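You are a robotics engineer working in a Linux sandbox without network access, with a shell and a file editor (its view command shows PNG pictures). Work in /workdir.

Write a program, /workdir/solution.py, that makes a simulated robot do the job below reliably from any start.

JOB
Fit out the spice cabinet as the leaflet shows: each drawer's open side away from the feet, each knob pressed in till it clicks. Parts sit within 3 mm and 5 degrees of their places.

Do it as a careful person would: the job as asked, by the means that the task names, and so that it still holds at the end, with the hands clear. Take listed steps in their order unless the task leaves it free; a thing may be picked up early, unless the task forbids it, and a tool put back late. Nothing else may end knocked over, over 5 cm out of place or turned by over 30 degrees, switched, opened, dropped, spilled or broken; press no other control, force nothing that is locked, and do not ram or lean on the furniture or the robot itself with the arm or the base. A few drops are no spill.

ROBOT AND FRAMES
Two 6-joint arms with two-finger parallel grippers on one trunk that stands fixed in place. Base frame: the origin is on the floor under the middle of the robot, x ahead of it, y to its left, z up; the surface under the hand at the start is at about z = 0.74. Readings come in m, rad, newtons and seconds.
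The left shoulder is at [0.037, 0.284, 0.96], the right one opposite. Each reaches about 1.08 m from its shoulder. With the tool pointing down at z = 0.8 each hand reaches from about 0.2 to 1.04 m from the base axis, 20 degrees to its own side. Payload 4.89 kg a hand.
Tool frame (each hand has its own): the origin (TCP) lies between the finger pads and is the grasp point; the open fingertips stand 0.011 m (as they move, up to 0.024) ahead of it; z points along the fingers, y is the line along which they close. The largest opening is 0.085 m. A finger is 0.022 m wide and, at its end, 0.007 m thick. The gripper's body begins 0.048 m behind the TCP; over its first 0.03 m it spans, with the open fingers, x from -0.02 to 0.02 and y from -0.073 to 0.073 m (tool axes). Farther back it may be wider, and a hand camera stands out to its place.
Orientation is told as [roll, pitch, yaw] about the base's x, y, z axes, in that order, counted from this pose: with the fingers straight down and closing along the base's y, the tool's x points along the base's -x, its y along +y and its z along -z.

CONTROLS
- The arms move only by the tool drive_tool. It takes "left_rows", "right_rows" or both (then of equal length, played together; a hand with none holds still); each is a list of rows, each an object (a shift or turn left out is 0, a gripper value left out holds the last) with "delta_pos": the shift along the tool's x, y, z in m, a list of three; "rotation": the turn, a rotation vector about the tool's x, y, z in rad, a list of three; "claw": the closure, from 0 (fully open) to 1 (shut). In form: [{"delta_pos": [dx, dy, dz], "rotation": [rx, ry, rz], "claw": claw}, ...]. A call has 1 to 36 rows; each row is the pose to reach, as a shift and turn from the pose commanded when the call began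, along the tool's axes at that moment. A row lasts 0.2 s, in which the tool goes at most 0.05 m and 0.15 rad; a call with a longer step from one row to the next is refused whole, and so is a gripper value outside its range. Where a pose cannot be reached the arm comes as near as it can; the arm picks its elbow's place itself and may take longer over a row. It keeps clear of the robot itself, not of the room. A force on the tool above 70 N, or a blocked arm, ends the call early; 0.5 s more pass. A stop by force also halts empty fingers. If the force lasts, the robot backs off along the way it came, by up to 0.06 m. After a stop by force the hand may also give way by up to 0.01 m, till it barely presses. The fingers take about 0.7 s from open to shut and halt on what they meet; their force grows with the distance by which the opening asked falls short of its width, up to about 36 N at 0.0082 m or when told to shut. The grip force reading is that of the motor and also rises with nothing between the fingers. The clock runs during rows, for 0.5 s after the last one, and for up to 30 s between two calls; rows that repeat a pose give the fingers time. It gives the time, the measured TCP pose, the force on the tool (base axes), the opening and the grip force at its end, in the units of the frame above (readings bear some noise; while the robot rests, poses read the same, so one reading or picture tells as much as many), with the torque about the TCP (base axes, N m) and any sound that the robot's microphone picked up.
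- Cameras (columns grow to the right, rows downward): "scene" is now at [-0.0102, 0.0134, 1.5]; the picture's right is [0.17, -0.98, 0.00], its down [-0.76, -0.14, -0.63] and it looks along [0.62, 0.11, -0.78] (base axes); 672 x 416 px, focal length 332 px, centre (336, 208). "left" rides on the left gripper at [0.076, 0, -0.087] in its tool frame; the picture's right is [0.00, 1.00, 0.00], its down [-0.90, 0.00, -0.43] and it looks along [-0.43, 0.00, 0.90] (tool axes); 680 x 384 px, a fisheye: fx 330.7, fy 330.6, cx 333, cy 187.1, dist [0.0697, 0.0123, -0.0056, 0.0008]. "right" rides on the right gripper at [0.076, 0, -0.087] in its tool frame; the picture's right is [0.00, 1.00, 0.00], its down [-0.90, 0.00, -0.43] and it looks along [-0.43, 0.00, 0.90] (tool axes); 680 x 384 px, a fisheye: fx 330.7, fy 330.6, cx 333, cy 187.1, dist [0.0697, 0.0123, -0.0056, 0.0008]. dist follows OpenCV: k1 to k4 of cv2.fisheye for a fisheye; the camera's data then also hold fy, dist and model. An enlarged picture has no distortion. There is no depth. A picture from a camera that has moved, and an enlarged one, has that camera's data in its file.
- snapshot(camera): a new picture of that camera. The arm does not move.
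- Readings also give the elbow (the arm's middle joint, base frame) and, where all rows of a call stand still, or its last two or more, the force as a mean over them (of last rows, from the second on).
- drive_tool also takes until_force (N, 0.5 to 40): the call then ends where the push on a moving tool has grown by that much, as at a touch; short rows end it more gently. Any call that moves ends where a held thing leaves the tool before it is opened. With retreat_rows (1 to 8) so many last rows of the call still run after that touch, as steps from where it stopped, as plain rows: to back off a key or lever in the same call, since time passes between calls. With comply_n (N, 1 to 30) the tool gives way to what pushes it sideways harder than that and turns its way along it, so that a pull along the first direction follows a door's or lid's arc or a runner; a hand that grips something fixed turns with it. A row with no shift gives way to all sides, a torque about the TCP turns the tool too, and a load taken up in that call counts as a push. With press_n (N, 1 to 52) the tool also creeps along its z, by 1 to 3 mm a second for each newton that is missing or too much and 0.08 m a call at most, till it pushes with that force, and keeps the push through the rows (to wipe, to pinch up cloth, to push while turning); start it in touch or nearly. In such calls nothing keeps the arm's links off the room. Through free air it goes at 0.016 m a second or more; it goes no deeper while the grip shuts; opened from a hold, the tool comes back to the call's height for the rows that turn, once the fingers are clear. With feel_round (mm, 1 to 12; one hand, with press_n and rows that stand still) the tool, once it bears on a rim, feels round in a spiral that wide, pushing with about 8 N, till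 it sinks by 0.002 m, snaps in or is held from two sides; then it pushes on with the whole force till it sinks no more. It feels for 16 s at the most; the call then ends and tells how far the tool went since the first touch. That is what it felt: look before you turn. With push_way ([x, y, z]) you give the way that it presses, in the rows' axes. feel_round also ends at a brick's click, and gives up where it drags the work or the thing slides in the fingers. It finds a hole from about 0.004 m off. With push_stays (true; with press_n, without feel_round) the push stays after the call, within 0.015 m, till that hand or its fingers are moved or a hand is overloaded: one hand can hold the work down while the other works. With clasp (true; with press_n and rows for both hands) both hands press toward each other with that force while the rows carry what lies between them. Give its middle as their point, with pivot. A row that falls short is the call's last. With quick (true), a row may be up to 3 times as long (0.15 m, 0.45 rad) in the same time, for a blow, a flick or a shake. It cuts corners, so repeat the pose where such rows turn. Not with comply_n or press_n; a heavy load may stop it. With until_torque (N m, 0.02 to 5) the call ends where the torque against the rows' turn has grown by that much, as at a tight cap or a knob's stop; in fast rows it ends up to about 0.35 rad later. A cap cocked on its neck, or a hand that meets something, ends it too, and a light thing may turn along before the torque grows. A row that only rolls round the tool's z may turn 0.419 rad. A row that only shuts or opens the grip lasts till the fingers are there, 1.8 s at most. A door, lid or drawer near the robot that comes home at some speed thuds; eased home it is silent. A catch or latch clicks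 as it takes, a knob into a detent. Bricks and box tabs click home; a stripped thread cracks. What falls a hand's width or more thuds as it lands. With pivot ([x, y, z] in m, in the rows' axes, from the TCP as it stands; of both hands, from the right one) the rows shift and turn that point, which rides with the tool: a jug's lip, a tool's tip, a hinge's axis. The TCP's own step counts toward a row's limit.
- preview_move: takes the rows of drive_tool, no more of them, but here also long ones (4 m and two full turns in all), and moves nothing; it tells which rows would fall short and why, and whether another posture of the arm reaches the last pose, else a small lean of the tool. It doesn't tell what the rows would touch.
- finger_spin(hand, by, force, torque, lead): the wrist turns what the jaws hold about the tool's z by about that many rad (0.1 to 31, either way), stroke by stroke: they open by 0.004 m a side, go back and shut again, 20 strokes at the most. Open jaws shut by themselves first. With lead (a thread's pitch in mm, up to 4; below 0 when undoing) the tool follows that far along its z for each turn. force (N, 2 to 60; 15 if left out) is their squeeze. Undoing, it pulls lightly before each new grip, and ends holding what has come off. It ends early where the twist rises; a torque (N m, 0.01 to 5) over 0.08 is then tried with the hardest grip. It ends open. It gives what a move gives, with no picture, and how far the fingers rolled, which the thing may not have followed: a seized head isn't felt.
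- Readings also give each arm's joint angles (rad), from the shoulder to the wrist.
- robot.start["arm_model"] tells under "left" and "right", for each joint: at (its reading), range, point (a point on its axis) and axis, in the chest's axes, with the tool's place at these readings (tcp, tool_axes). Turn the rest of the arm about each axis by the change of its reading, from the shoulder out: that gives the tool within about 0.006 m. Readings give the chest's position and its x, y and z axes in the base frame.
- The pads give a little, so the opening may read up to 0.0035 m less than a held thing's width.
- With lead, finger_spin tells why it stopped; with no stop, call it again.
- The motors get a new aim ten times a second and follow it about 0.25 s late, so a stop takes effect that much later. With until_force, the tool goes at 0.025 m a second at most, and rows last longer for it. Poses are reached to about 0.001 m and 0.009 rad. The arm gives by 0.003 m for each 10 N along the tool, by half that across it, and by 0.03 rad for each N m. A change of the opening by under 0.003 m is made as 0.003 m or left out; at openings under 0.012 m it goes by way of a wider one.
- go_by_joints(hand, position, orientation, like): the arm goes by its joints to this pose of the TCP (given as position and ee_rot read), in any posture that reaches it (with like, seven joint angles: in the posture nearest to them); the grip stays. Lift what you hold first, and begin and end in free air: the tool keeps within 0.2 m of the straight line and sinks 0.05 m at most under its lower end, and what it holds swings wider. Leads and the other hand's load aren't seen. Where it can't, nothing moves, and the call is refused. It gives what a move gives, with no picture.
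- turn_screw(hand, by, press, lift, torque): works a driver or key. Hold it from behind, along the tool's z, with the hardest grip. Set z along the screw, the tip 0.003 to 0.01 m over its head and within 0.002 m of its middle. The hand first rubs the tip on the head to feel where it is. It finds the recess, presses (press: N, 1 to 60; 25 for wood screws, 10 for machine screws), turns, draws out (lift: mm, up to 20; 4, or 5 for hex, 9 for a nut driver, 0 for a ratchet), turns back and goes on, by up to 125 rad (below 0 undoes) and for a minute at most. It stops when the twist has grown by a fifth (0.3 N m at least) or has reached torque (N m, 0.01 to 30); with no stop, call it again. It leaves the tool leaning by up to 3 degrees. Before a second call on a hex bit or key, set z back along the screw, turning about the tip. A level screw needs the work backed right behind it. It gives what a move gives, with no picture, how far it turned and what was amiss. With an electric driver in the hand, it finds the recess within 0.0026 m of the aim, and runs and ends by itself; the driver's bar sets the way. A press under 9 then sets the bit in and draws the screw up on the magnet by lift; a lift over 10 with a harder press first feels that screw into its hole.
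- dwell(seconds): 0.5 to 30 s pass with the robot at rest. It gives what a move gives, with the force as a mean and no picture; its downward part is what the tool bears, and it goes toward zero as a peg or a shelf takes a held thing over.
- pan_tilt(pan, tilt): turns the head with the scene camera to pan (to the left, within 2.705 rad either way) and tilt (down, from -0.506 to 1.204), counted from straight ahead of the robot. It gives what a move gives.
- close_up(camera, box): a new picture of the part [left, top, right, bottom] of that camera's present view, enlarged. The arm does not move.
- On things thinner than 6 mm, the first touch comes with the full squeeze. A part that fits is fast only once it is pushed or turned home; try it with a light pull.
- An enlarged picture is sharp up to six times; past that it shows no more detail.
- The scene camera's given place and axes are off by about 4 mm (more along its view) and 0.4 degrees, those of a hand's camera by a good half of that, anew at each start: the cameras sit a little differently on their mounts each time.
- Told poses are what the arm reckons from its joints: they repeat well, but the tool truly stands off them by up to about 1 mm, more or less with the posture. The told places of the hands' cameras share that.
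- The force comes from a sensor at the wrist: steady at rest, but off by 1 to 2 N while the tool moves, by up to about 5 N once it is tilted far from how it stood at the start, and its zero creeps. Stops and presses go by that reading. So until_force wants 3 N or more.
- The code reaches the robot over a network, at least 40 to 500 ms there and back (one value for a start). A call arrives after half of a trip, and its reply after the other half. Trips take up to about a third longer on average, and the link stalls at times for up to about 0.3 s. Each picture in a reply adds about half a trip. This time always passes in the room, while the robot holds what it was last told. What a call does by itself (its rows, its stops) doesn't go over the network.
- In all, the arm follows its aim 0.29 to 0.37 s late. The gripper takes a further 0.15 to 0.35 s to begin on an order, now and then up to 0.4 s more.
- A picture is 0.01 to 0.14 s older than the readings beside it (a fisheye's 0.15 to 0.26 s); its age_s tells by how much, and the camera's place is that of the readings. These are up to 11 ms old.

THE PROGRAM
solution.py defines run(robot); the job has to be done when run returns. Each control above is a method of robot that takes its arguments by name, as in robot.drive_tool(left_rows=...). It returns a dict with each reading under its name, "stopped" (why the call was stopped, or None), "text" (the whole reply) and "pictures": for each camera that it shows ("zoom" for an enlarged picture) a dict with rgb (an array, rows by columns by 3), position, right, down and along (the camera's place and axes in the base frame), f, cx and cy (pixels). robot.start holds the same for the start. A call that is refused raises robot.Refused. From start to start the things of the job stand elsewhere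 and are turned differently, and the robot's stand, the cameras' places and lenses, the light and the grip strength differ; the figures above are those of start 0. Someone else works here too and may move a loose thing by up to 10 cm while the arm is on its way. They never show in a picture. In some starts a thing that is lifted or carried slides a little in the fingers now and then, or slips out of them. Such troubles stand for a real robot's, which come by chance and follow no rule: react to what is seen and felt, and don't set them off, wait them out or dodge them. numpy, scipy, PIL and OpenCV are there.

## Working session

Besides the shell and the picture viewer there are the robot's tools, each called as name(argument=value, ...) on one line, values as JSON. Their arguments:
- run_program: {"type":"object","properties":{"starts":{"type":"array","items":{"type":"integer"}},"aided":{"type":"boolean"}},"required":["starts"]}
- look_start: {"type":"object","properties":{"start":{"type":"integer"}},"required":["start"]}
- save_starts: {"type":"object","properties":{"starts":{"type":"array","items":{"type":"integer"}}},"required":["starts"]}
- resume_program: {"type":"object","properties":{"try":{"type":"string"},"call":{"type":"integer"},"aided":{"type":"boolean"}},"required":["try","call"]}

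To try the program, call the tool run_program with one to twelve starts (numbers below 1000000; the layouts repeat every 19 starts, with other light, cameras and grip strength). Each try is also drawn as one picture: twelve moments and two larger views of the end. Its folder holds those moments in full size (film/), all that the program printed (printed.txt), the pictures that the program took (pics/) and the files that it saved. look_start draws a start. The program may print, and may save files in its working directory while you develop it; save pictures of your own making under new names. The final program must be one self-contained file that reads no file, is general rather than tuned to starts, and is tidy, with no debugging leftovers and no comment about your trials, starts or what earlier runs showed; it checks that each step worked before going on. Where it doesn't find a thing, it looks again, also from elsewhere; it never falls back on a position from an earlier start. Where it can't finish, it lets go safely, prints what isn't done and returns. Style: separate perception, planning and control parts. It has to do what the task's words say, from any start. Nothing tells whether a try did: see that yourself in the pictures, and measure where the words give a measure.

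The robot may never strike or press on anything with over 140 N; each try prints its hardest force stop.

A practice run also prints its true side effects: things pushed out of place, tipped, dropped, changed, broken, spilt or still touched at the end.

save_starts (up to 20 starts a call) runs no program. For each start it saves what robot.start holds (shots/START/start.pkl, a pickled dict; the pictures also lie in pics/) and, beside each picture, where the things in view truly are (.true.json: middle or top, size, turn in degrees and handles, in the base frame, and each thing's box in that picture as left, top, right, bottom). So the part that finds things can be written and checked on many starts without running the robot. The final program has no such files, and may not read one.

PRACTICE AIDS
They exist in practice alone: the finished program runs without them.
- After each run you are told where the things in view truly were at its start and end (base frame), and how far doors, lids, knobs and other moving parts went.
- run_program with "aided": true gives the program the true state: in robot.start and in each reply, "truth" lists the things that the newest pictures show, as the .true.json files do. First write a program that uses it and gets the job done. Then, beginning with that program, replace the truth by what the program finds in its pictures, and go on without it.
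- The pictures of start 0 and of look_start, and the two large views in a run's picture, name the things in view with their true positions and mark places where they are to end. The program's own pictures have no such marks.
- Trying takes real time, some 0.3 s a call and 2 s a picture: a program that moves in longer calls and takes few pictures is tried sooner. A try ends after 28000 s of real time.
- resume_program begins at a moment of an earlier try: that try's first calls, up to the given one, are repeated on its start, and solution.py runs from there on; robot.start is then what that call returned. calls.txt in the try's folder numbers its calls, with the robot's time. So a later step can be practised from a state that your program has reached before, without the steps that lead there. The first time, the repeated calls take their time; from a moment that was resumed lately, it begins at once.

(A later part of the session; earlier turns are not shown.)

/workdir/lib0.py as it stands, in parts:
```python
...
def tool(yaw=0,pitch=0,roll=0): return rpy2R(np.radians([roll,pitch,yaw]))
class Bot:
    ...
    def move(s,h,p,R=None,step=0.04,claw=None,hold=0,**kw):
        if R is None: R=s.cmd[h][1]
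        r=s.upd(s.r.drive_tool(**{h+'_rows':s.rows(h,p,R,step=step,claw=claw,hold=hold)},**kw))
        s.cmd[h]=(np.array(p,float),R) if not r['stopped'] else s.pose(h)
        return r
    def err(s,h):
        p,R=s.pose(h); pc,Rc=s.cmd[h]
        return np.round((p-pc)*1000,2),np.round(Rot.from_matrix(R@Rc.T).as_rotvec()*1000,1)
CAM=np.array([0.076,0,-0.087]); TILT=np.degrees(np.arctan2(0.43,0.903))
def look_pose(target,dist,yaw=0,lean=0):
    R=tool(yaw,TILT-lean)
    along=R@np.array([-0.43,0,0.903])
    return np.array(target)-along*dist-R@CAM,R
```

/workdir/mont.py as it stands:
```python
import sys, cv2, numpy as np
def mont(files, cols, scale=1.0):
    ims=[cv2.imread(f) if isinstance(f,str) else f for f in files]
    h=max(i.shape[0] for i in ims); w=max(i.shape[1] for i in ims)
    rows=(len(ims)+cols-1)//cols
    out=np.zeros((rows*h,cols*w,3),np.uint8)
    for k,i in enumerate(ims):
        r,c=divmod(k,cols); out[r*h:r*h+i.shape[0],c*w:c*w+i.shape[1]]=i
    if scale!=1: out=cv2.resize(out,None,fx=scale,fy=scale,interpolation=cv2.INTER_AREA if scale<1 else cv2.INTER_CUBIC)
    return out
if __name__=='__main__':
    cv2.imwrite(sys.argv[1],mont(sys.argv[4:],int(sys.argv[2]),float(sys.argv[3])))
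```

View /workdir/tmp/a.png

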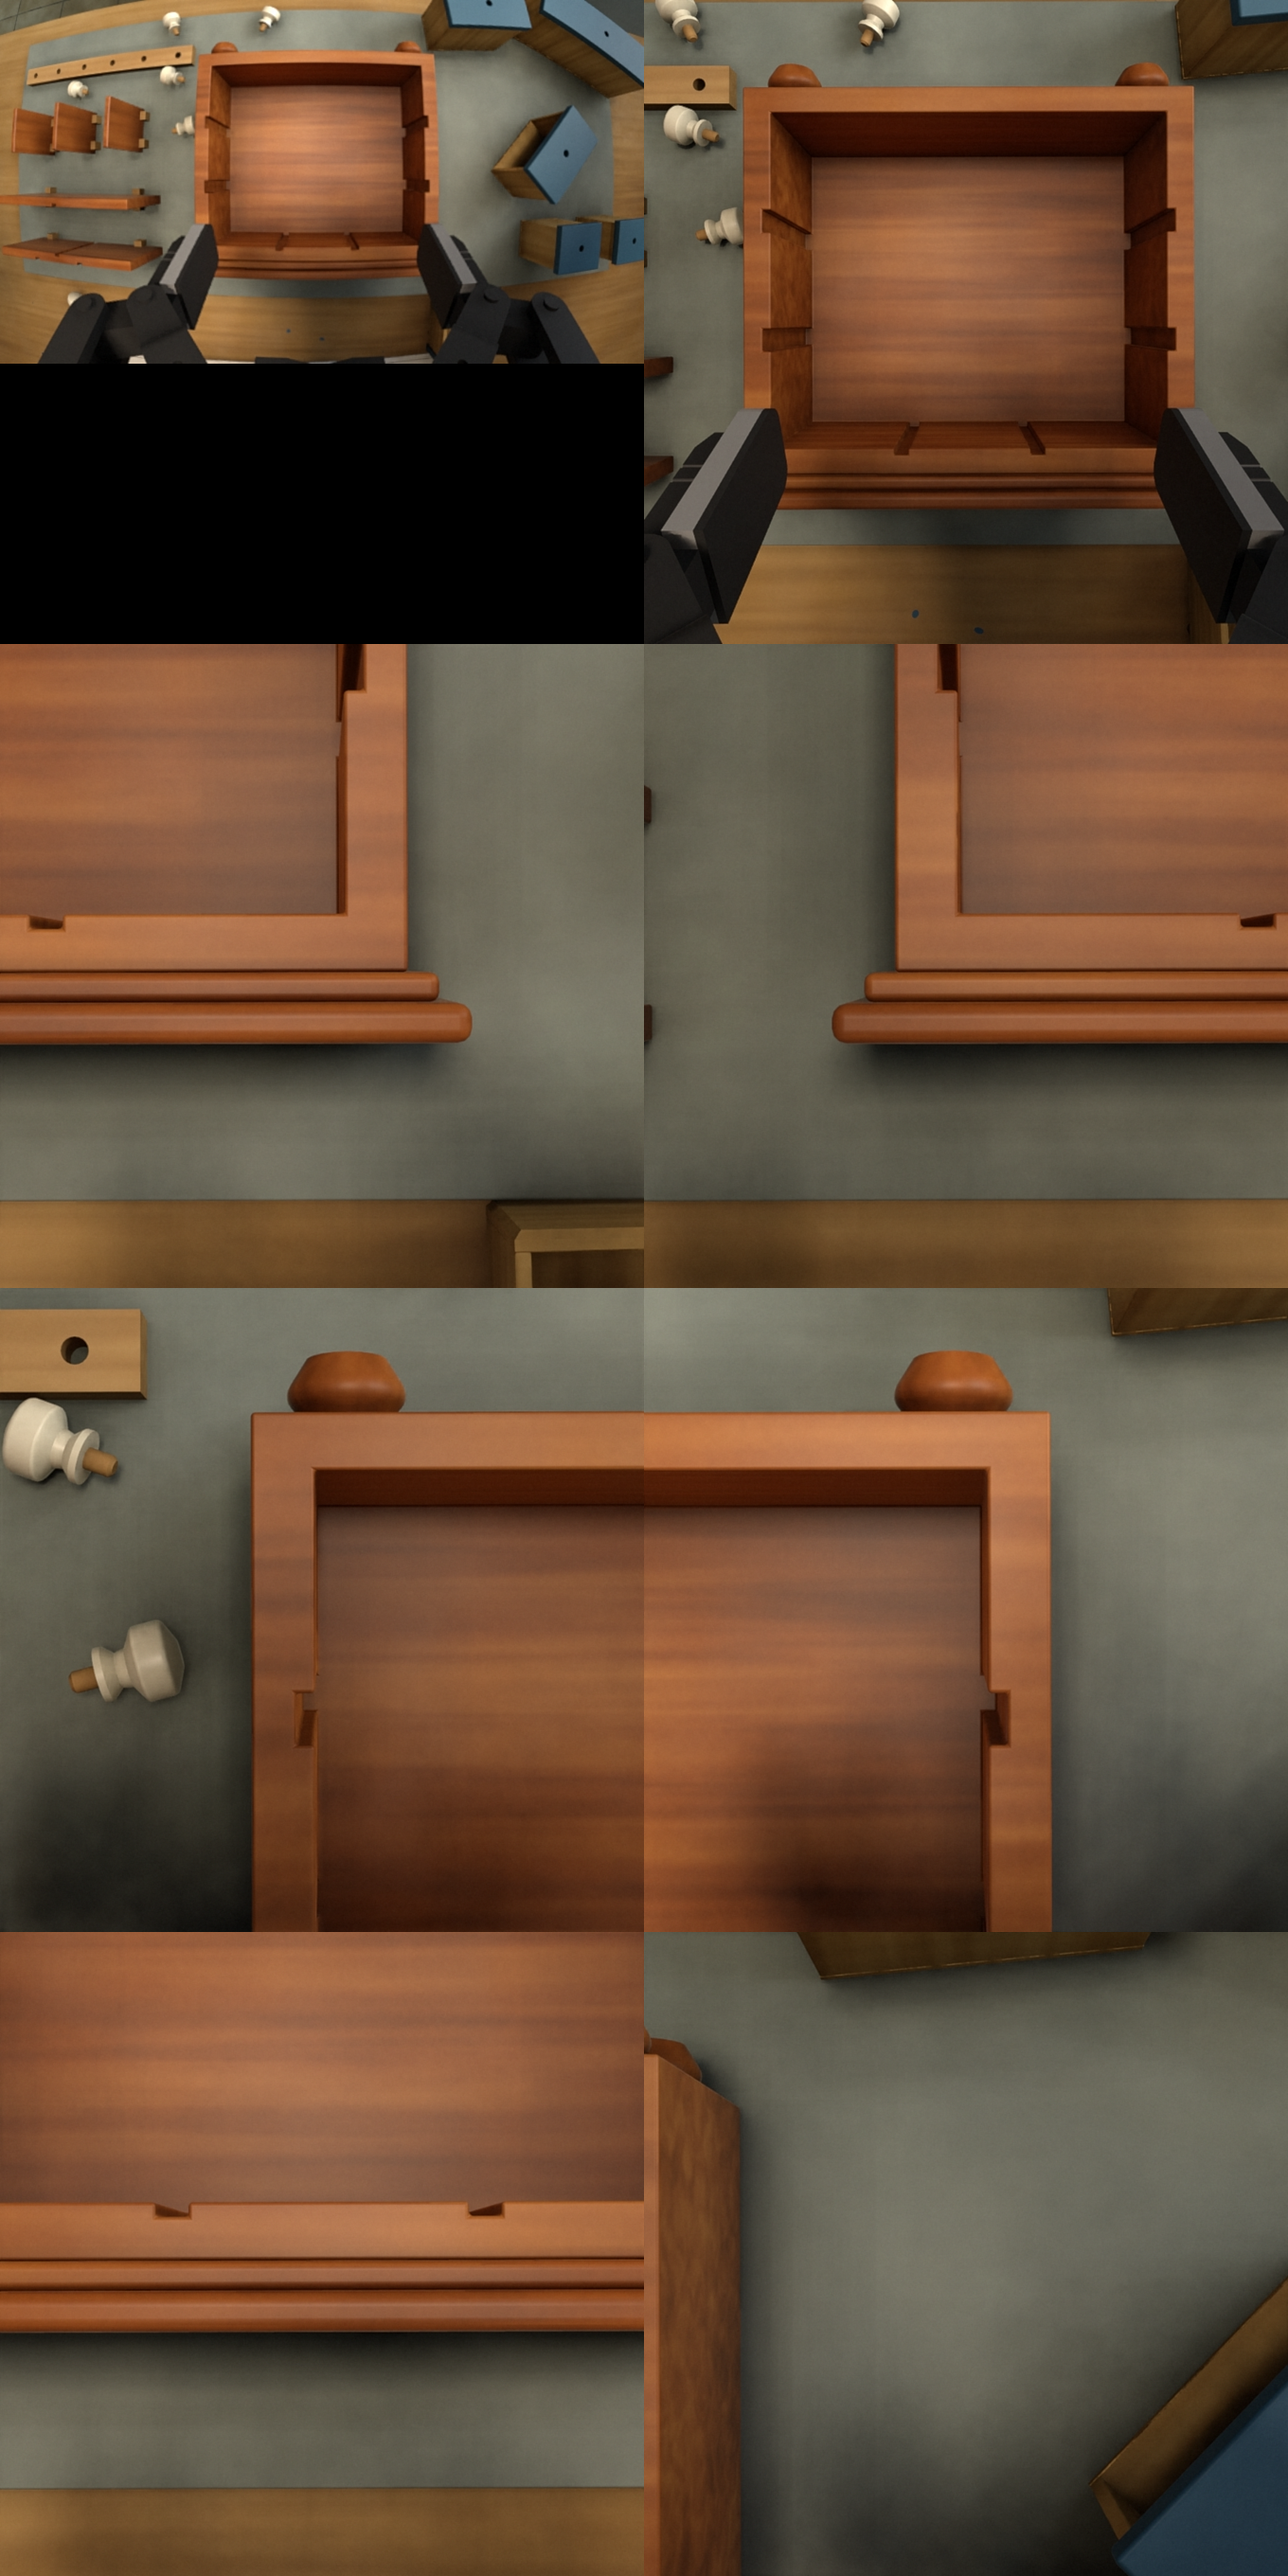

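View /workdir/tmp/b.png

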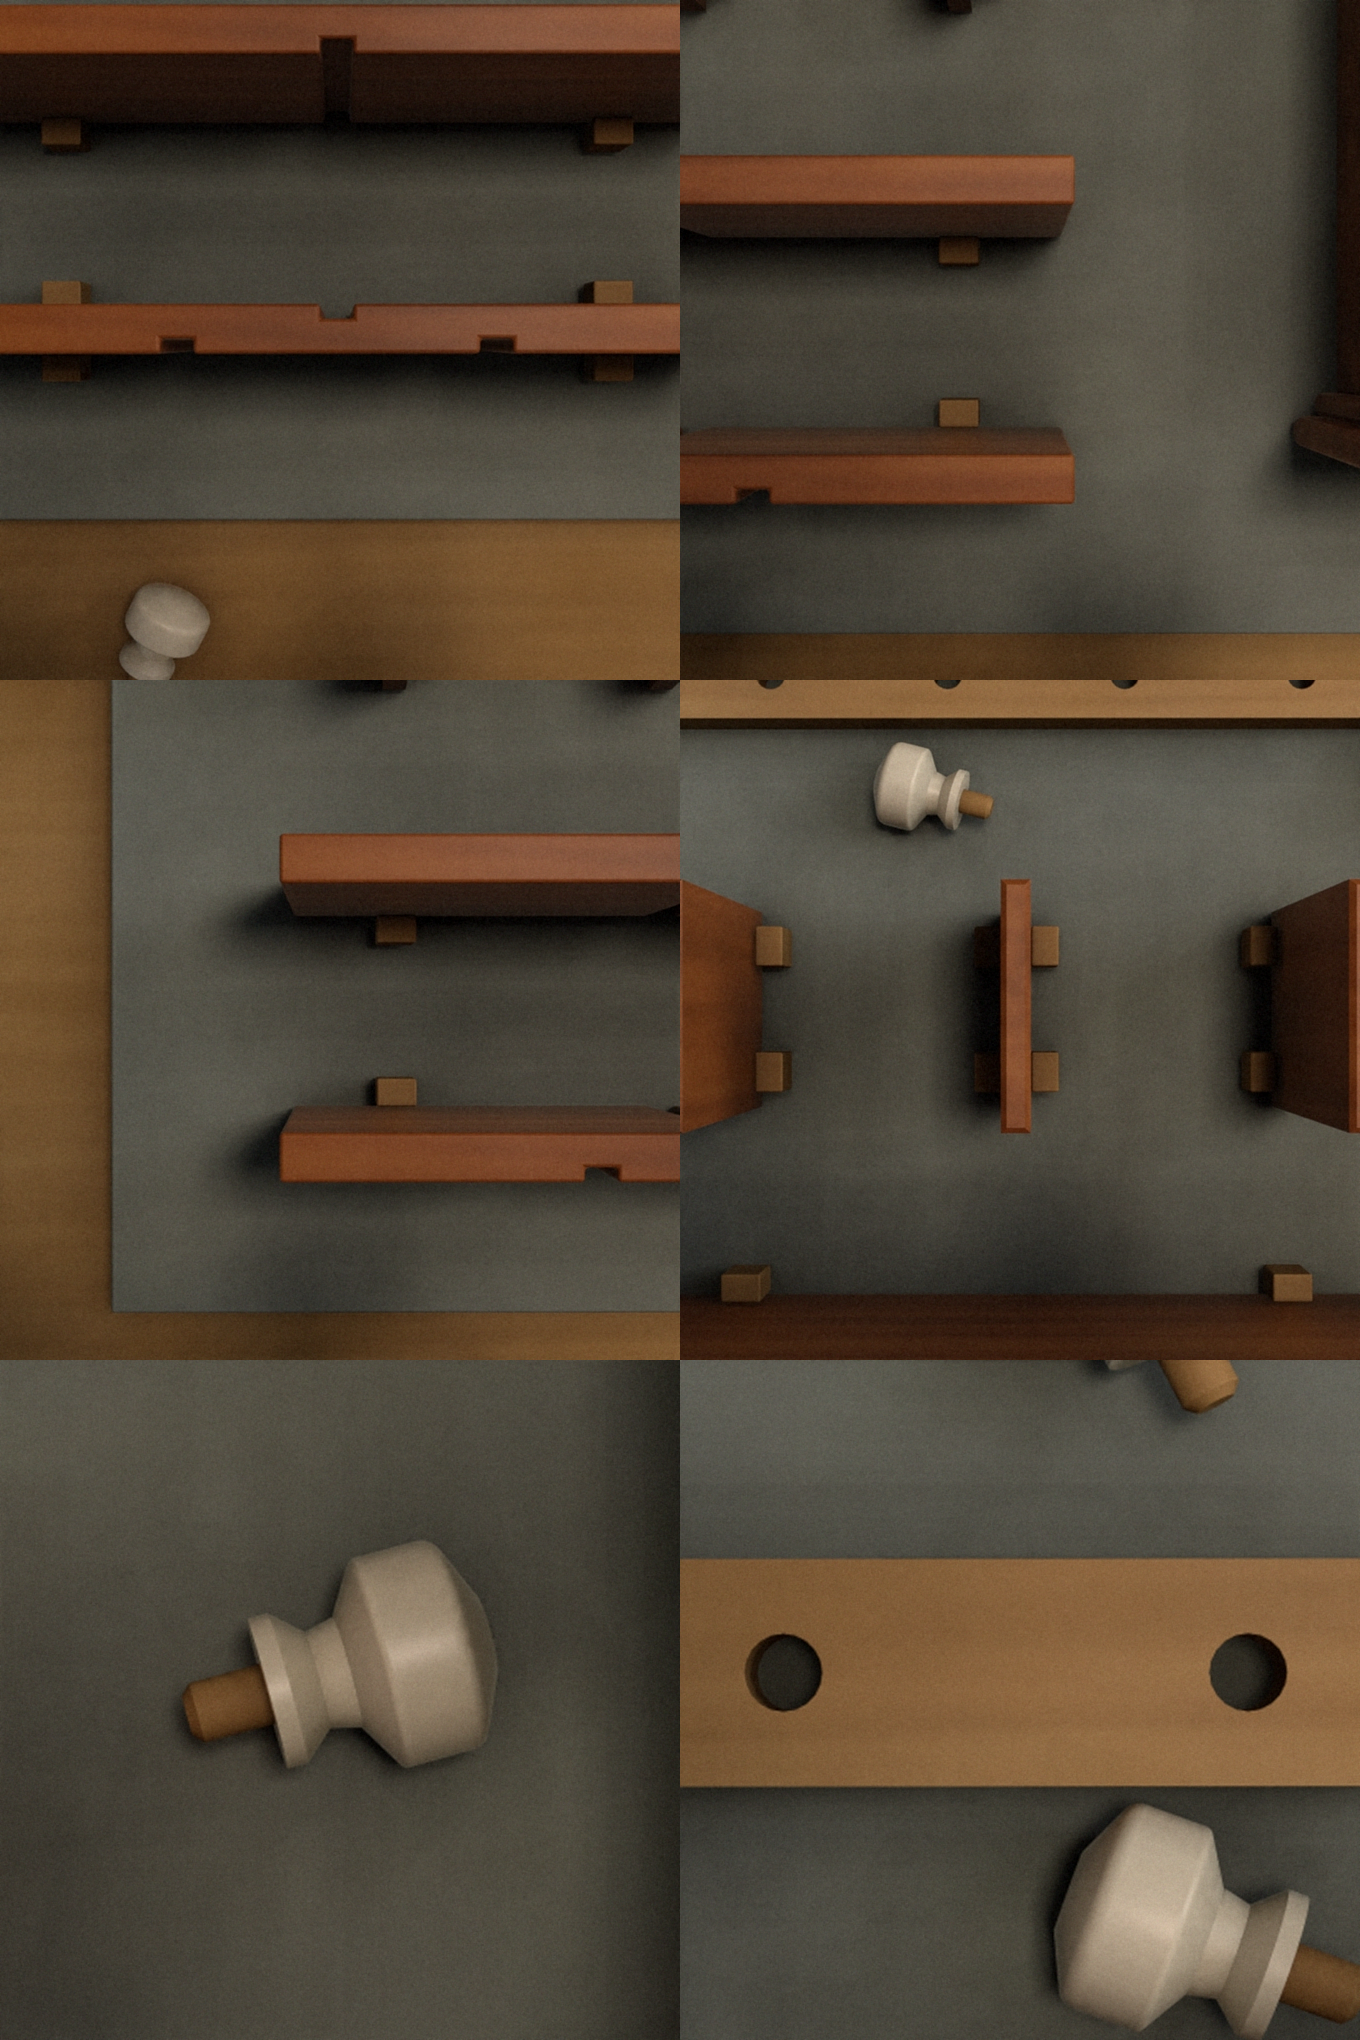

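```bash
cd /workdir; for f in runs/004_start0/pics/0{03,05,08,21,31}*.json; do cat $f; echo; done; cat > dev.py <<'EOF'
import json, cv2, numpy as np, glob
from mont import mont
def load(path):
    d=json.load(open(path.replace('.png','.json')))
    for k in ('position','right','down','along','dist'):
        if k in d: d[k]=np.array(d[k])
    d['rgb']=cv2.imread(path)[:,:,::-1].copy()
    return d
def ray(p,u,v):
    d=p['along']+p['right']*(u-p['cx'])/p['f']+p['down']*(v-p['cy'])/p['f']
    return d/np.linalg.norm(d)
def onz(p,u,v,z):
    d=ray(p,u,v); return p['position']+d*(z-p['position'][2])/d[2]
def ortho(p,x0,x1,y0,y1,z,res):
    xs=np.arange(x0,x1,res); ys=np.arange(y0,y1,res)
    P=np.stack(np.meshgrid(xs,ys,[z],indexing='ij'),-1)[:,:,0]-p['position']
    zz=P@p['along']; u=p['cx']+p['f']*(P@p['right'])/zz; v=p['cy']+p['f']*(P@p['down'])/zz
    return cv2.remap(p['rgb'],u.astype('f4'),v.astype('f4'),cv2.INTER_CUBIC),xs,ys
def edges1d(prof,coords,thr):
    g=np.linalg.norm(np.gradient(cv2.GaussianBlur(prof.astype('f4')[:,None,:],(1,0),sigmaX=0.1,sigmaY=1.0)[:,0],axis=0),axis=1)
    out=[]
    for i in range(1,len(g)-1):
        if g[i]>thr and g[i]>=g[i-1] and g[i]>g[i+1]:
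            o=0.5*(g[i-1]-g[i+1])/(g[i-1]-2*g[i]+g[i+1])
            out.append((round((coords[i]+o*(coords[1]-coords[0]))*1000,2),int(g[i])))
    return out
def scan(p,z,x,y,thr=2):
    # one of x,y is a long range
    im,xs,ys=ortho(p,x[0],x[1],y[0],y[1],z,0.0001)
    if len(xs)>len(ys): return [(float(a),b) for a,b in edges1d(im.mean(1),xs,thr)]
    return [(float(a),b) for a,b in edges1d(im.mean(0),ys,thr)]
EOF
python3 - <<'EOF'
from dev import *
P={n:load(f'runs/004_start0/pics/{n:03d}_zoom.png') for n in (3,5,8,10,13,15,18,21,24,26,28,31,33)}
for z in (0.825,0.83):
    print('z',z)
    print('3 y',scan(P[3],z,(0.59,0.61),(-0.07,0.17)))
    print('5 y',scan(P[5],z,(0.64,0.66),(0.13,0.17)))
    print('8 y',scan(P[8],z,(0.64,0.66),(-0.07,-0.03)))
    print('18 y',scan(P[18],z,(0.54,0.56),(0.13,0.17)))
    print('3 x',scan(P[3],z,(0.49,0.72),(0.04,0.06)))
    print('15 x',scan(P[15],z,(0.66,0.72),(0.04,0.06)))
    print('13 x',scan(P[13],z,(0.49,0.55),(0.09,0.11)))
EOF
```

```text
{"position": [0.6011, 0.0494, 1.0805], "right": [0.0002, 1.0, -0.0008], "down": [1.0, -0.0002, 0.002], "along": [0.002, -0.0008, -1.0], "f": 585.4, "cx": 339.9, "cy": 340.0, "age_s": 0.235}
{"position": [0.6713, 0.1393, 1.0307], "right": [0.0005, 1.0, -0.0006], "down": [1.0, -0.0005, 0.0024], "along": [0.0024, -0.0006, -1.0], "f": 1087.2, "cx": 339.9, "cy": 340.4, "age_s": 0.243}
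{"position": [0.6714, -0.0404, 1.0307], "right": [0.0002, 1.0, -0.0009], "down": [1.0, -0.0002, 0.0018], "along": [0.0018, -0.0009, -1.0], "f": 1087.2, "cx": 339.9, "cy": 340.4, "age_s": 0.22}
{"position": [0.6851, -0.2257, 1.0399], "right": [-0.0043, 1.0, -0.0001], "down": [1.0, 0.0043, 0.0029], "along": [0.0029, -0.0001, -1.0], "f": 1087.2, "cx": 339.9, "cy": 340.4, "age_s": 0.17}
{"position": [0.5449, -0.0955, 0.9797], "right": [-0.0049, 1.0, 0.0], "down": [1.0, 0.0049, 0.0035], "along": [0.0035, 0.0, -1.0], "f": 2231.7, "cx": 339.9, "cy": 340.4, "age_s": 0.182}
z 0.825
3 y [(-53.63, 7), (-53.05, 5), (-44.85, 3), (-41.92, 3), (-41.06, 7), (-24.86, 2), (-21.87, 8), (-21.14, 2), (122.06, 7), (124.99, 2), (141.83, 9), (142.08, 9), (142.92, 2), (145.69, 3), (146.08, 3), (154.14, 4), (154.28, 4)]
5 y [(142.0, 22), (142.51, 10), (144.21, 17), (155.38, 6), (156.06, 12)]
8 y [(-54.27, 15), (-42.43, 14), (-41.9, 4), (-41.45, 9)]
18 y [(154.78, 61), (157.16, 3), (157.76, 11)]
3 x [(492.88, 7), (493.46, 4), (504.46, 16), (525.43, 7), (647.2, 6), (659.8, 4), (660.07, 4), (670.94, 8), (672.81, 6), (673.79, 3), (674.08, 3), (674.85, 5), (677.18, 4), (677.48, 4), (678.08, 3), (680.18, 4), (682.08, 3), (682.34, 3), (683.24, 4), (685.93, 2), (686.34, 2), (687.65, 2), (704.03, 2)]
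15 x [(660.84, 9), (661.43, 14), (671.93, 23), (672.61, 18), (674.13, 9), (674.62, 3), (676.86, 14), (678.03, 6), (678.52, 18), (679.17, 5), (681.13, 7), (681.8, 4), (684.2, 7), (686.54, 6), (686.9, 22), (717.89, 10), (718.26, 6)]
13 x [(491.92, 13), (492.46, 10), (502.94, 17), (503.43, 18), (510.44, 5), (511.01, 9)]
z 0.83
3 y [(-51.62, 7), (-51.04, 6), (-43.01, 3), (-40.13, 3), (-39.28, 7), (-23.41, 2), (-20.48, 8), (-19.76, 2), (120.62, 7), (123.53, 2), (140.03, 9), (140.27, 9), (141.1, 2), (143.8, 3), (144.18, 3), (152.25, 4)]
5 y [(141.93, 22), (142.43, 10), (144.09, 18), (154.99, 6), (155.65, 12)]
8 y [(-53.94, 15), (-42.38, 15), (-41.41, 9)]
18 y [(156.34, 58), (158.68, 4), (159.26, 11)]
3 x [(494.99, 7), (495.57, 4), (506.35, 16), (526.92, 7), (646.32, 6), (658.62, 4), (658.9, 4), (669.57, 8), (671.42, 6), (672.45, 3), (672.65, 3), (673.4, 5), (675.7, 4), (675.98, 4), (676.58, 3), (678.61, 4), (680.54, 3), (680.7, 3), (681.62, 4), (684.28, 2), (684.68, 2), (685.96, 2), (702.01, 2)]
15 x [(661.09, 9), (661.67, 14), (671.91, 24), (672.57, 18), (674.05, 9), (674.53, 3), (676.72, 14), (677.86, 6), (678.34, 18), (678.98, 5), (680.88, 7), (681.54, 4), (683.88, 7), (685.83, 3), (686.51, 22), (716.75, 9), (717.1, 6)]
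13 x [(492.88, 13), (493.39, 10), (503.64, 17), (504.1, 18), (510.95, 5), (511.51, 9)]
```

```bash
cd /workdir; cat > body.py <<'EOF'
def run(robot):
    b=Bot(robot)
    sh=np.array([t for t in robot.start['truth'] if t['name']=='one-groove shelf'][0]['centre'])
    o=np.array([sh[0]-0.035,sh[1]+0.275,0.0])
    log=[]
    def shot(tag,h,bx,hand=None):
        r=robot.close_up(camera=h,box=bx) if bx else robot.snapshot(camera=h)
        pic=list(r['pictures'].values())[0]
        log.append(dict(tag=tag,hand=h,pic=pic,read={k:v for k,v in r.items() if k not in('pictures','text')},last={k:v for k,v in b.last.items() if k not in('pictures','text','arm_model')}))
    def go(h,t,d,yaw=0,lean=0):
        p,R=look_pose(t,d,yaw,lean)
        r=b.move(h,p,R,hold=2)
        if r['stopped']: print(r['stopped'])
        print(h,b.err(h),r['time_s'])
        return r
    W=[160,20,506,354]
    for h in('left','right'):
        home=b.cmd[h]
        for yaw,lean,d in((0,0,0.25),(0,25,0.25),(0,-20,0.27),(45,10,0.25),(90,10,0.25),(135,10,0.27),(90,25,0.3),(0,0,0.35),(-45,10,0.25),(-90,10,0.25),(-135,10,0.27),(-90,-10,0.3),(0,10,0.22)):
            go(h,o+[0,0,0.83],d,yaw,lean)
            shot('carcass',h,W)
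        b.move(h,[o[0]-0.1,0.4 if h=='left' else -0.35,1.05],tool())
    # drawers
    go('left',[0.577,0.299,0.8],0.2,0,0); shot('drawer','left',[233,100,433,260])
    go('left',[0.577,0.299,0.8],0.2,-44,45); shot('drawer','left',[233,100,433,260])
    go('left',[0.577,0.299,0.8],0.2,46,45); shot('drawer','left',[233,100,433,260])
    go('left',[0.675,0.418,0.8],0.2,-90,50); shot('drawer','left',[253,110,413,250])
    go('left',[0.773,0.214,0.77],0.25,0,0); shot('drawer','left',[273,127,393,247])
    go('left',[0.773,0.214,0.77],0.25,-90,30); shot('drawer','left',[273,127,393,247])
    go('left',[0.773,0.214,0.77],0.25,0,30); shot('drawer','left',[273,127,393,247])
    # gripper seen by itself and by the other hand
    b.move('left',[0.5,0.1,1.0],tool(0))
    for c in(0,0.3,0.6,0.9,1.0):
        r=b.move('left',[0.5,0.1,1.0],tool(0),claw=c,hold=5); print(c,r['left_finger_gap'],r['left_finger_force'])
        shot('finger','left',None)
    R=tool(90,-45)
    along=R@np.array([-0.43,0,0.903])
    print(along)
    b.move('right',np.array([0.5,0.1,1.07])-0.38*along-R@CAM,R,hold=2); print(b.err('right'))
    for yaw,c in((0,1.0),(90,1.0),(90,0.6),(90,0.3),(90,0)):
        b.move('left',[0.5,0.1,1.0],tool(yaw),claw=c,hold=5)
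        shot('grip','right',[200,54,466,320])
    r=robot.preview_move(left_rows=[{'delta_pos':[-0.8,0,0]}]); print(r)
    pickle.dump(log,open('log.pkl','wb'))
EOF
cat lib0.py body.py > solution.py
```

```text
(no output)
```

run_program(starts=[0], aided=true)

```text
start 0: the program ran to its end; ended at 149 s after 91 calls; force stops 0; side effects: none; picture: runs/005_start0/film.png
truly, at the start (base frame, m): three-groove shelf middle [0.685, -0.225, 0.784], turned -90.0 degrees; one-groove shelf middle [0.625, -0.225, 0.784], turned -90.0 degrees; partition middle [0.545, -0.155, 0.784], turned -90.0 degrees; partition middle [0.545, -0.225, 0.784], turned -90.0 degrees; partition middle [0.545, -0.295, 0.784], turned -90.0 degrees; small spice drawer middle [0.675, 0.418, 0.787], turned -90.0 degrees; small spice drawer middle [0.675, 0.325, 0.787], turned -90.0 degrees; small spice drawer middle [0.773, 0.214, 0.764], turned 91.0 degrees; medium spice drawer middle [0.577, 0.299, 0.787], turned 136.0 degrees; medium spice drawer middle [0.428, 0.221, 0.787], turned 95.0 degrees; long spice drawer middle [0.435, 0.386, 0.787], turned 68.0 degrees; peg knob middle [0.421, -0.117, 0.76], turned -84.0 degrees; peg knob middle [0.424, -0.004, 0.76], turned 86.0 degrees; peg knob middle [0.49, -0.246, 0.76], turned -36.0 degrees; peg knob middle [0.486, -0.111, 0.76], turned -41.0 degrees; peg knob middle [0.545, -0.094, 0.76], turned 175.0 degrees
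truly, at the end (base frame, m): three-groove shelf middle [0.685, -0.225, 0.784], turned -90.0 degrees; one-groove shelf middle [0.625, -0.225, 0.784], turned -90.0 degrees; partition middle [0.545, -0.155, 0.784], turned -90.0 degrees; partition middle [0.545, -0.225, 0.784], turned -90.0 degrees; partition middle [0.545, -0.295, 0.784], turned -90.0 degrees; small spice drawer middle [0.675, 0.418, 0.787], turned -90.0 degrees; small spice drawer middle [0.675, 0.325, 0.787], turned -90.0 degrees; small spice drawer middle [0.773, 0.214, 0.764], turned 91.0 degrees; medium spice drawer middle [0.577, 0.299, 0.787], turned 136.0 degrees; medium spice drawer middle [0.428, 0.221, 0.787], turned 95.0 degrees; long spice drawer middle [0.435, 0.386, 0.787], turned 68.0 degrees; peg knob middle [0.421, -0.117, 0.76], turned -84.0 degrees; peg knob middle [0.424, -0.004, 0.76], turned 86.0 degrees; peg knob middle [0.49, -0.246, 0.76], turned -36.0 degrees; peg knob middle [0.486, -0.111, 0.76], turned -41.0 degrees; peg knob middle [0.545, -0.094, 0.76], turned 175.0 degrees
0.18, -32.52]), array([-3.400e+00, -1.683e+02,  1.000e-01]))
{'stopped': None, 'text': 'every row is in reach', 'every row is in reach': '', 'truth': [{'name': 'three-groove shelf', 'centre': [0.685, -0.225, 0.784], 'size': [0.193, 0.01, 0.07], 'yaw': -90.0, 'tilt': 0, 'foot_top_z': [0.749, 0.819]}, {'name': 'one-groove shelf', 'centre': [0.625, -0.225, 0.784], 'size': [0.193, 0.01, 0.07], 'yaw': -90.0, 'tilt': 0, 'foot_top_z': [0.749, 0.819]}, {'name': 'partition', 'centre': [0.545, -0.155, 0.784], 'size': [0.006, 0.051, 0.07], 'yaw': -90.0, 'tilt': 0, 'foot_top_z': [0.749, 0.819]}, {'name': 'partition', 'centre': [0.545, -0.225, 0.784], 'size': [0.006, 0.051, 0.07], 'yaw': -90.0, 'tilt': 0, 'foot_top_z':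 [0.749, 0.819]}, {'name': 'partition', 'centre': [0.545, -0.295, 0.784], 'size': [0.006, 0.051, 0.07], 'yaw': -90.0, 'tilt': 0, 'foot_top_z': [0.749, 0.819]}, {'name': 'small spice drawer', 'centre': [0.675, 0.418, 0.787], 'size': [0.061, 0.051, 0.077], 'yaw': -90.0, 'tilt': 0, 'foot_top_z': [0.749, 0.826]}, {'name': 'small spice drawer', 'centre': [0.675, 0.325, 0.787], 'size': [0.061, 0.051, 0.077], 'yaw': -90.0, 'tilt': 0, 'foot_top_z': [0.749, 0.826]}, {'name': 'small spice drawer', 'centre': [0.773, 0.214, 0.764], 'size': [0.061, 0.051, 0.077], 'yaw': 91.0, 'tilt': 87, 'foot_top_z': [0.737, 0.791]}, {'name': 'medium spice drawer', 'centre': [0.577, 0.299, 0.787], 'size': [0.093, 0.051, 0.077], 'yaw': 136.0, 'tilt': 0, 'foot_top_z': [0.749, 0.826]}, {'name': 'medium spice drawer', 'centre': [0.428, 0.221, 0.787], 'size': [0.093, 0.051, 0.077], 'yaw': 95.0, 'tilt': 0, 'foot_top_z': [0.749, 0.826]}, {'name': 'long spice drawer', 'centre': [0.435, 0.386, 0.787], 'size': [0.188, 0.051, 0.077], 'yaw': 68.0, 'tilt': 0, 'foot_top_z': [0.749, 0.826]}, {'name': 'peg knob', 'centre': [0.421, -0.117, 0.76], 'size': [0.021, 0.021, 0.03], 'yaw': -84.0, 'tilt': 93, 'foot_top_z': [0.747, 0.772]}, {'name': 'peg knob', 'centre': [0.424, -0.004, 0.76], 'size': [0.021, 0.021, 0.03], 'yaw': 86.0, 'tilt': 93, 'foot_top_z': [0.747, 0.772]}, {'name': 'peg knob', 'centre': [0.49, -0.246, 0.76], 'size': [0.021, 0.021, 0.03], 'yaw': -36.0, 'tilt': 93, 'foot_top_z': [0.747, 0.772]}, {'name': 'peg knob', 'centre': [0.486, -0.111, 0.76], 'size': [0.021, 0.021, 0.03], 'yaw': -41.0, 'tilt': 93, 'foot_top_z': [0.747, 0.772]}, {'name': 'peg knob', 'centre': [0.545, -0.094, 0.76], 'size': [0.021, 0.021, 0.03], 'yaw': 175.0, 'tilt': 93, 'foot_top_z': [0.747, 0.772]}], 'pictures': {}}
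```

```bash
cd /workdir; ls runs/005_start0; cut -c1-150 runs/005_start0/printed.txt | head -45; python3 - <<'EOF'
from dev import *
import pickle
L=pickle.load(open('runs/005_start0/log.pkl','rb'))
cv2.imwrite('tmp/a.png',mont([l['pic']['rgb'][:,:,::-1] for l in L if l['tag']=='drawer'],4,0.55))
cv2.imwrite('tmp/b.png',mont([l['pic']['rgb'][:,:,::-1] for l in L if l['tag']=='grip']+[l['pic']['rgb'][:,:,::-1] for l in L if l['tag']=='finger'][2::2],4,0.55))
print(L[0]['read'].keys())
EOF
```

```text
calls.txt
film
film.png
log.pkl
pics
printed.txt
solution.py
left (array([-0.11, -0.6 , -0.11]), array([-0. , -1.4, -2. ])) 2.4
left (array([-0.02, -0.4 ,  0.5 ]), array([-2. ,  2.9, -1. ])) 4.7
left (array([-4.25,  0.2 ,  0.04]), array([ -4.3, -23.5,   1.2])) 7.4
left (array([-4.79,  0.21, -2.03]), array([  0.3, -26.3,  -0.5])) 10.5
left (array([-3.9 ,  0.07, -2.53]), array([ -3.2, -22.2,   1.4])) 13.4
left (array([-4.57, -0.13, -2.43]), array([ -1.4, -27.1,   2.1])) 16.3
left (array([-4.7 , -0.39, -2.02]), array([ -3.9, -24. ,   0.4])) 19.1
left (array([-6.71,  0.2 , -1.73]), array([ -4.5, -20.4,   5.1])) 23.3
left (array([-3.99,  0.09, -1.83]), array([ -3.7, -20.1,   0.3])) 26.2
left (array([-4.2 ,  0.53, -2.23]), array([ -3.8, -22.2,   0.7])) 29.1
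left (array([-4.17, -0.37, -2.33]), array([  0.6, -22.3,   0.8])) 32.1
left (array([-5.5 ,  0.53, -1.63]), array([ -2.7, -24.5,   1.4])) 35.0
left (array([-4.04,  0.5 , -2.18]), array([ -1.9, -23.9,   0.5])) 39.1
right (array([ 0.19,  0.1 , -0.41]), array([-4.5,  0.6, -2.8])) 45.5
right (array([-0.12, -0.7 ,  0.3 ]), array([ 2. , -3.1, -2. ])) 47.8
right (array([-24.55,  -0.5 ,  -0.06]), array([   2.5, -172.5,    0. ])) 50.2
right (array([-24.39,  -0.49, -13.13]), array([  -0.6, -170.5,   -1. ])) 53.3
right (array([-24.3 ,  -0.33, -14.53]), array([  -2.6, -168.7,    4.9])) 56.2
right (array([-26.97,  -0.63, -14.83]), array([   1.2, -165.7,    0.7])) 59.1
right (array([-31.4 ,  -0.69, -14.82]), array([  -3.1, -171. ,   -0.2])) 62.0
right (array([-41.01,  -0.3 , -10.63]), array([   1.9, -164.4,   -0.7])) 66.1
right (array([-24.39,  -0.81, -13.63]), array([   3.2, -167.6,   -1.2])) 69.0
right (array([-24.9 ,  -0.27, -13.73]), array([  -2.9, -169.9,    0.3])) 71.9
right (array([-27.87,  -0.57, -14.93]), array([   3.5, -168.4,    3.3])) 74.8
right (array([-31.  ,  -0.57, -14.43]), array([   2.1, -168.3,   -0.3])) 77.8
right (array([-19.34,  -0.2 , -12.48]), array([   2. , -166.9,   -0.4])) 81.9
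left (array([-2.81, -0.5 , -2.81]), array([ -0. , -22.4,  -2. ])) 87.6
left (array([-2.1 , -0.69, -3.27]), array([ -1. , -22.7,   3.4])) 90.9
left (array([-2.41, -0.5 , -3.77]), array([  2.7, -24.7,  -0.7])) 95.0
left (array([-3.3 , -0.07, -1.19]), array([ -0.8, -21.8,   2.8])) 100.3
left (array([-3.61,  0.1 ,  2.19]), array([ -1.8, -22.4,   0.8])) 104.6
left (array([-3.6 ,  0.22,  2.08]), array([ -0.8, -24.9,  -0.2])) 108.9
left (array([-3.02, -0.1 ,  0.78]), array([ -0.1, -25.8,  -4. ])) 113.0
0 0.085 0.1
0.3 0.0593 0.0
0.6 0.0343 0.0
0.9 0.009 0.1
1.0 0.0 28.8
[ 1.71862524e-16  9.42573339e-01 -3.34461508e-01]
(array([-59.5 ,  -0.18, -32.52]), array([-3.400e+00, -1.683e+02,  1.000e-01]))
{'stopped': None, 'text': 'every row is in reach', 'every row is in reach': '', 'truth': [{'name': 'three-groove shelf', 'centre': [0.685, -0.225, 0.7
dict_keys(['stopped', '1.69 times; it has an f, cx and cy of its own', 'truth'])
```

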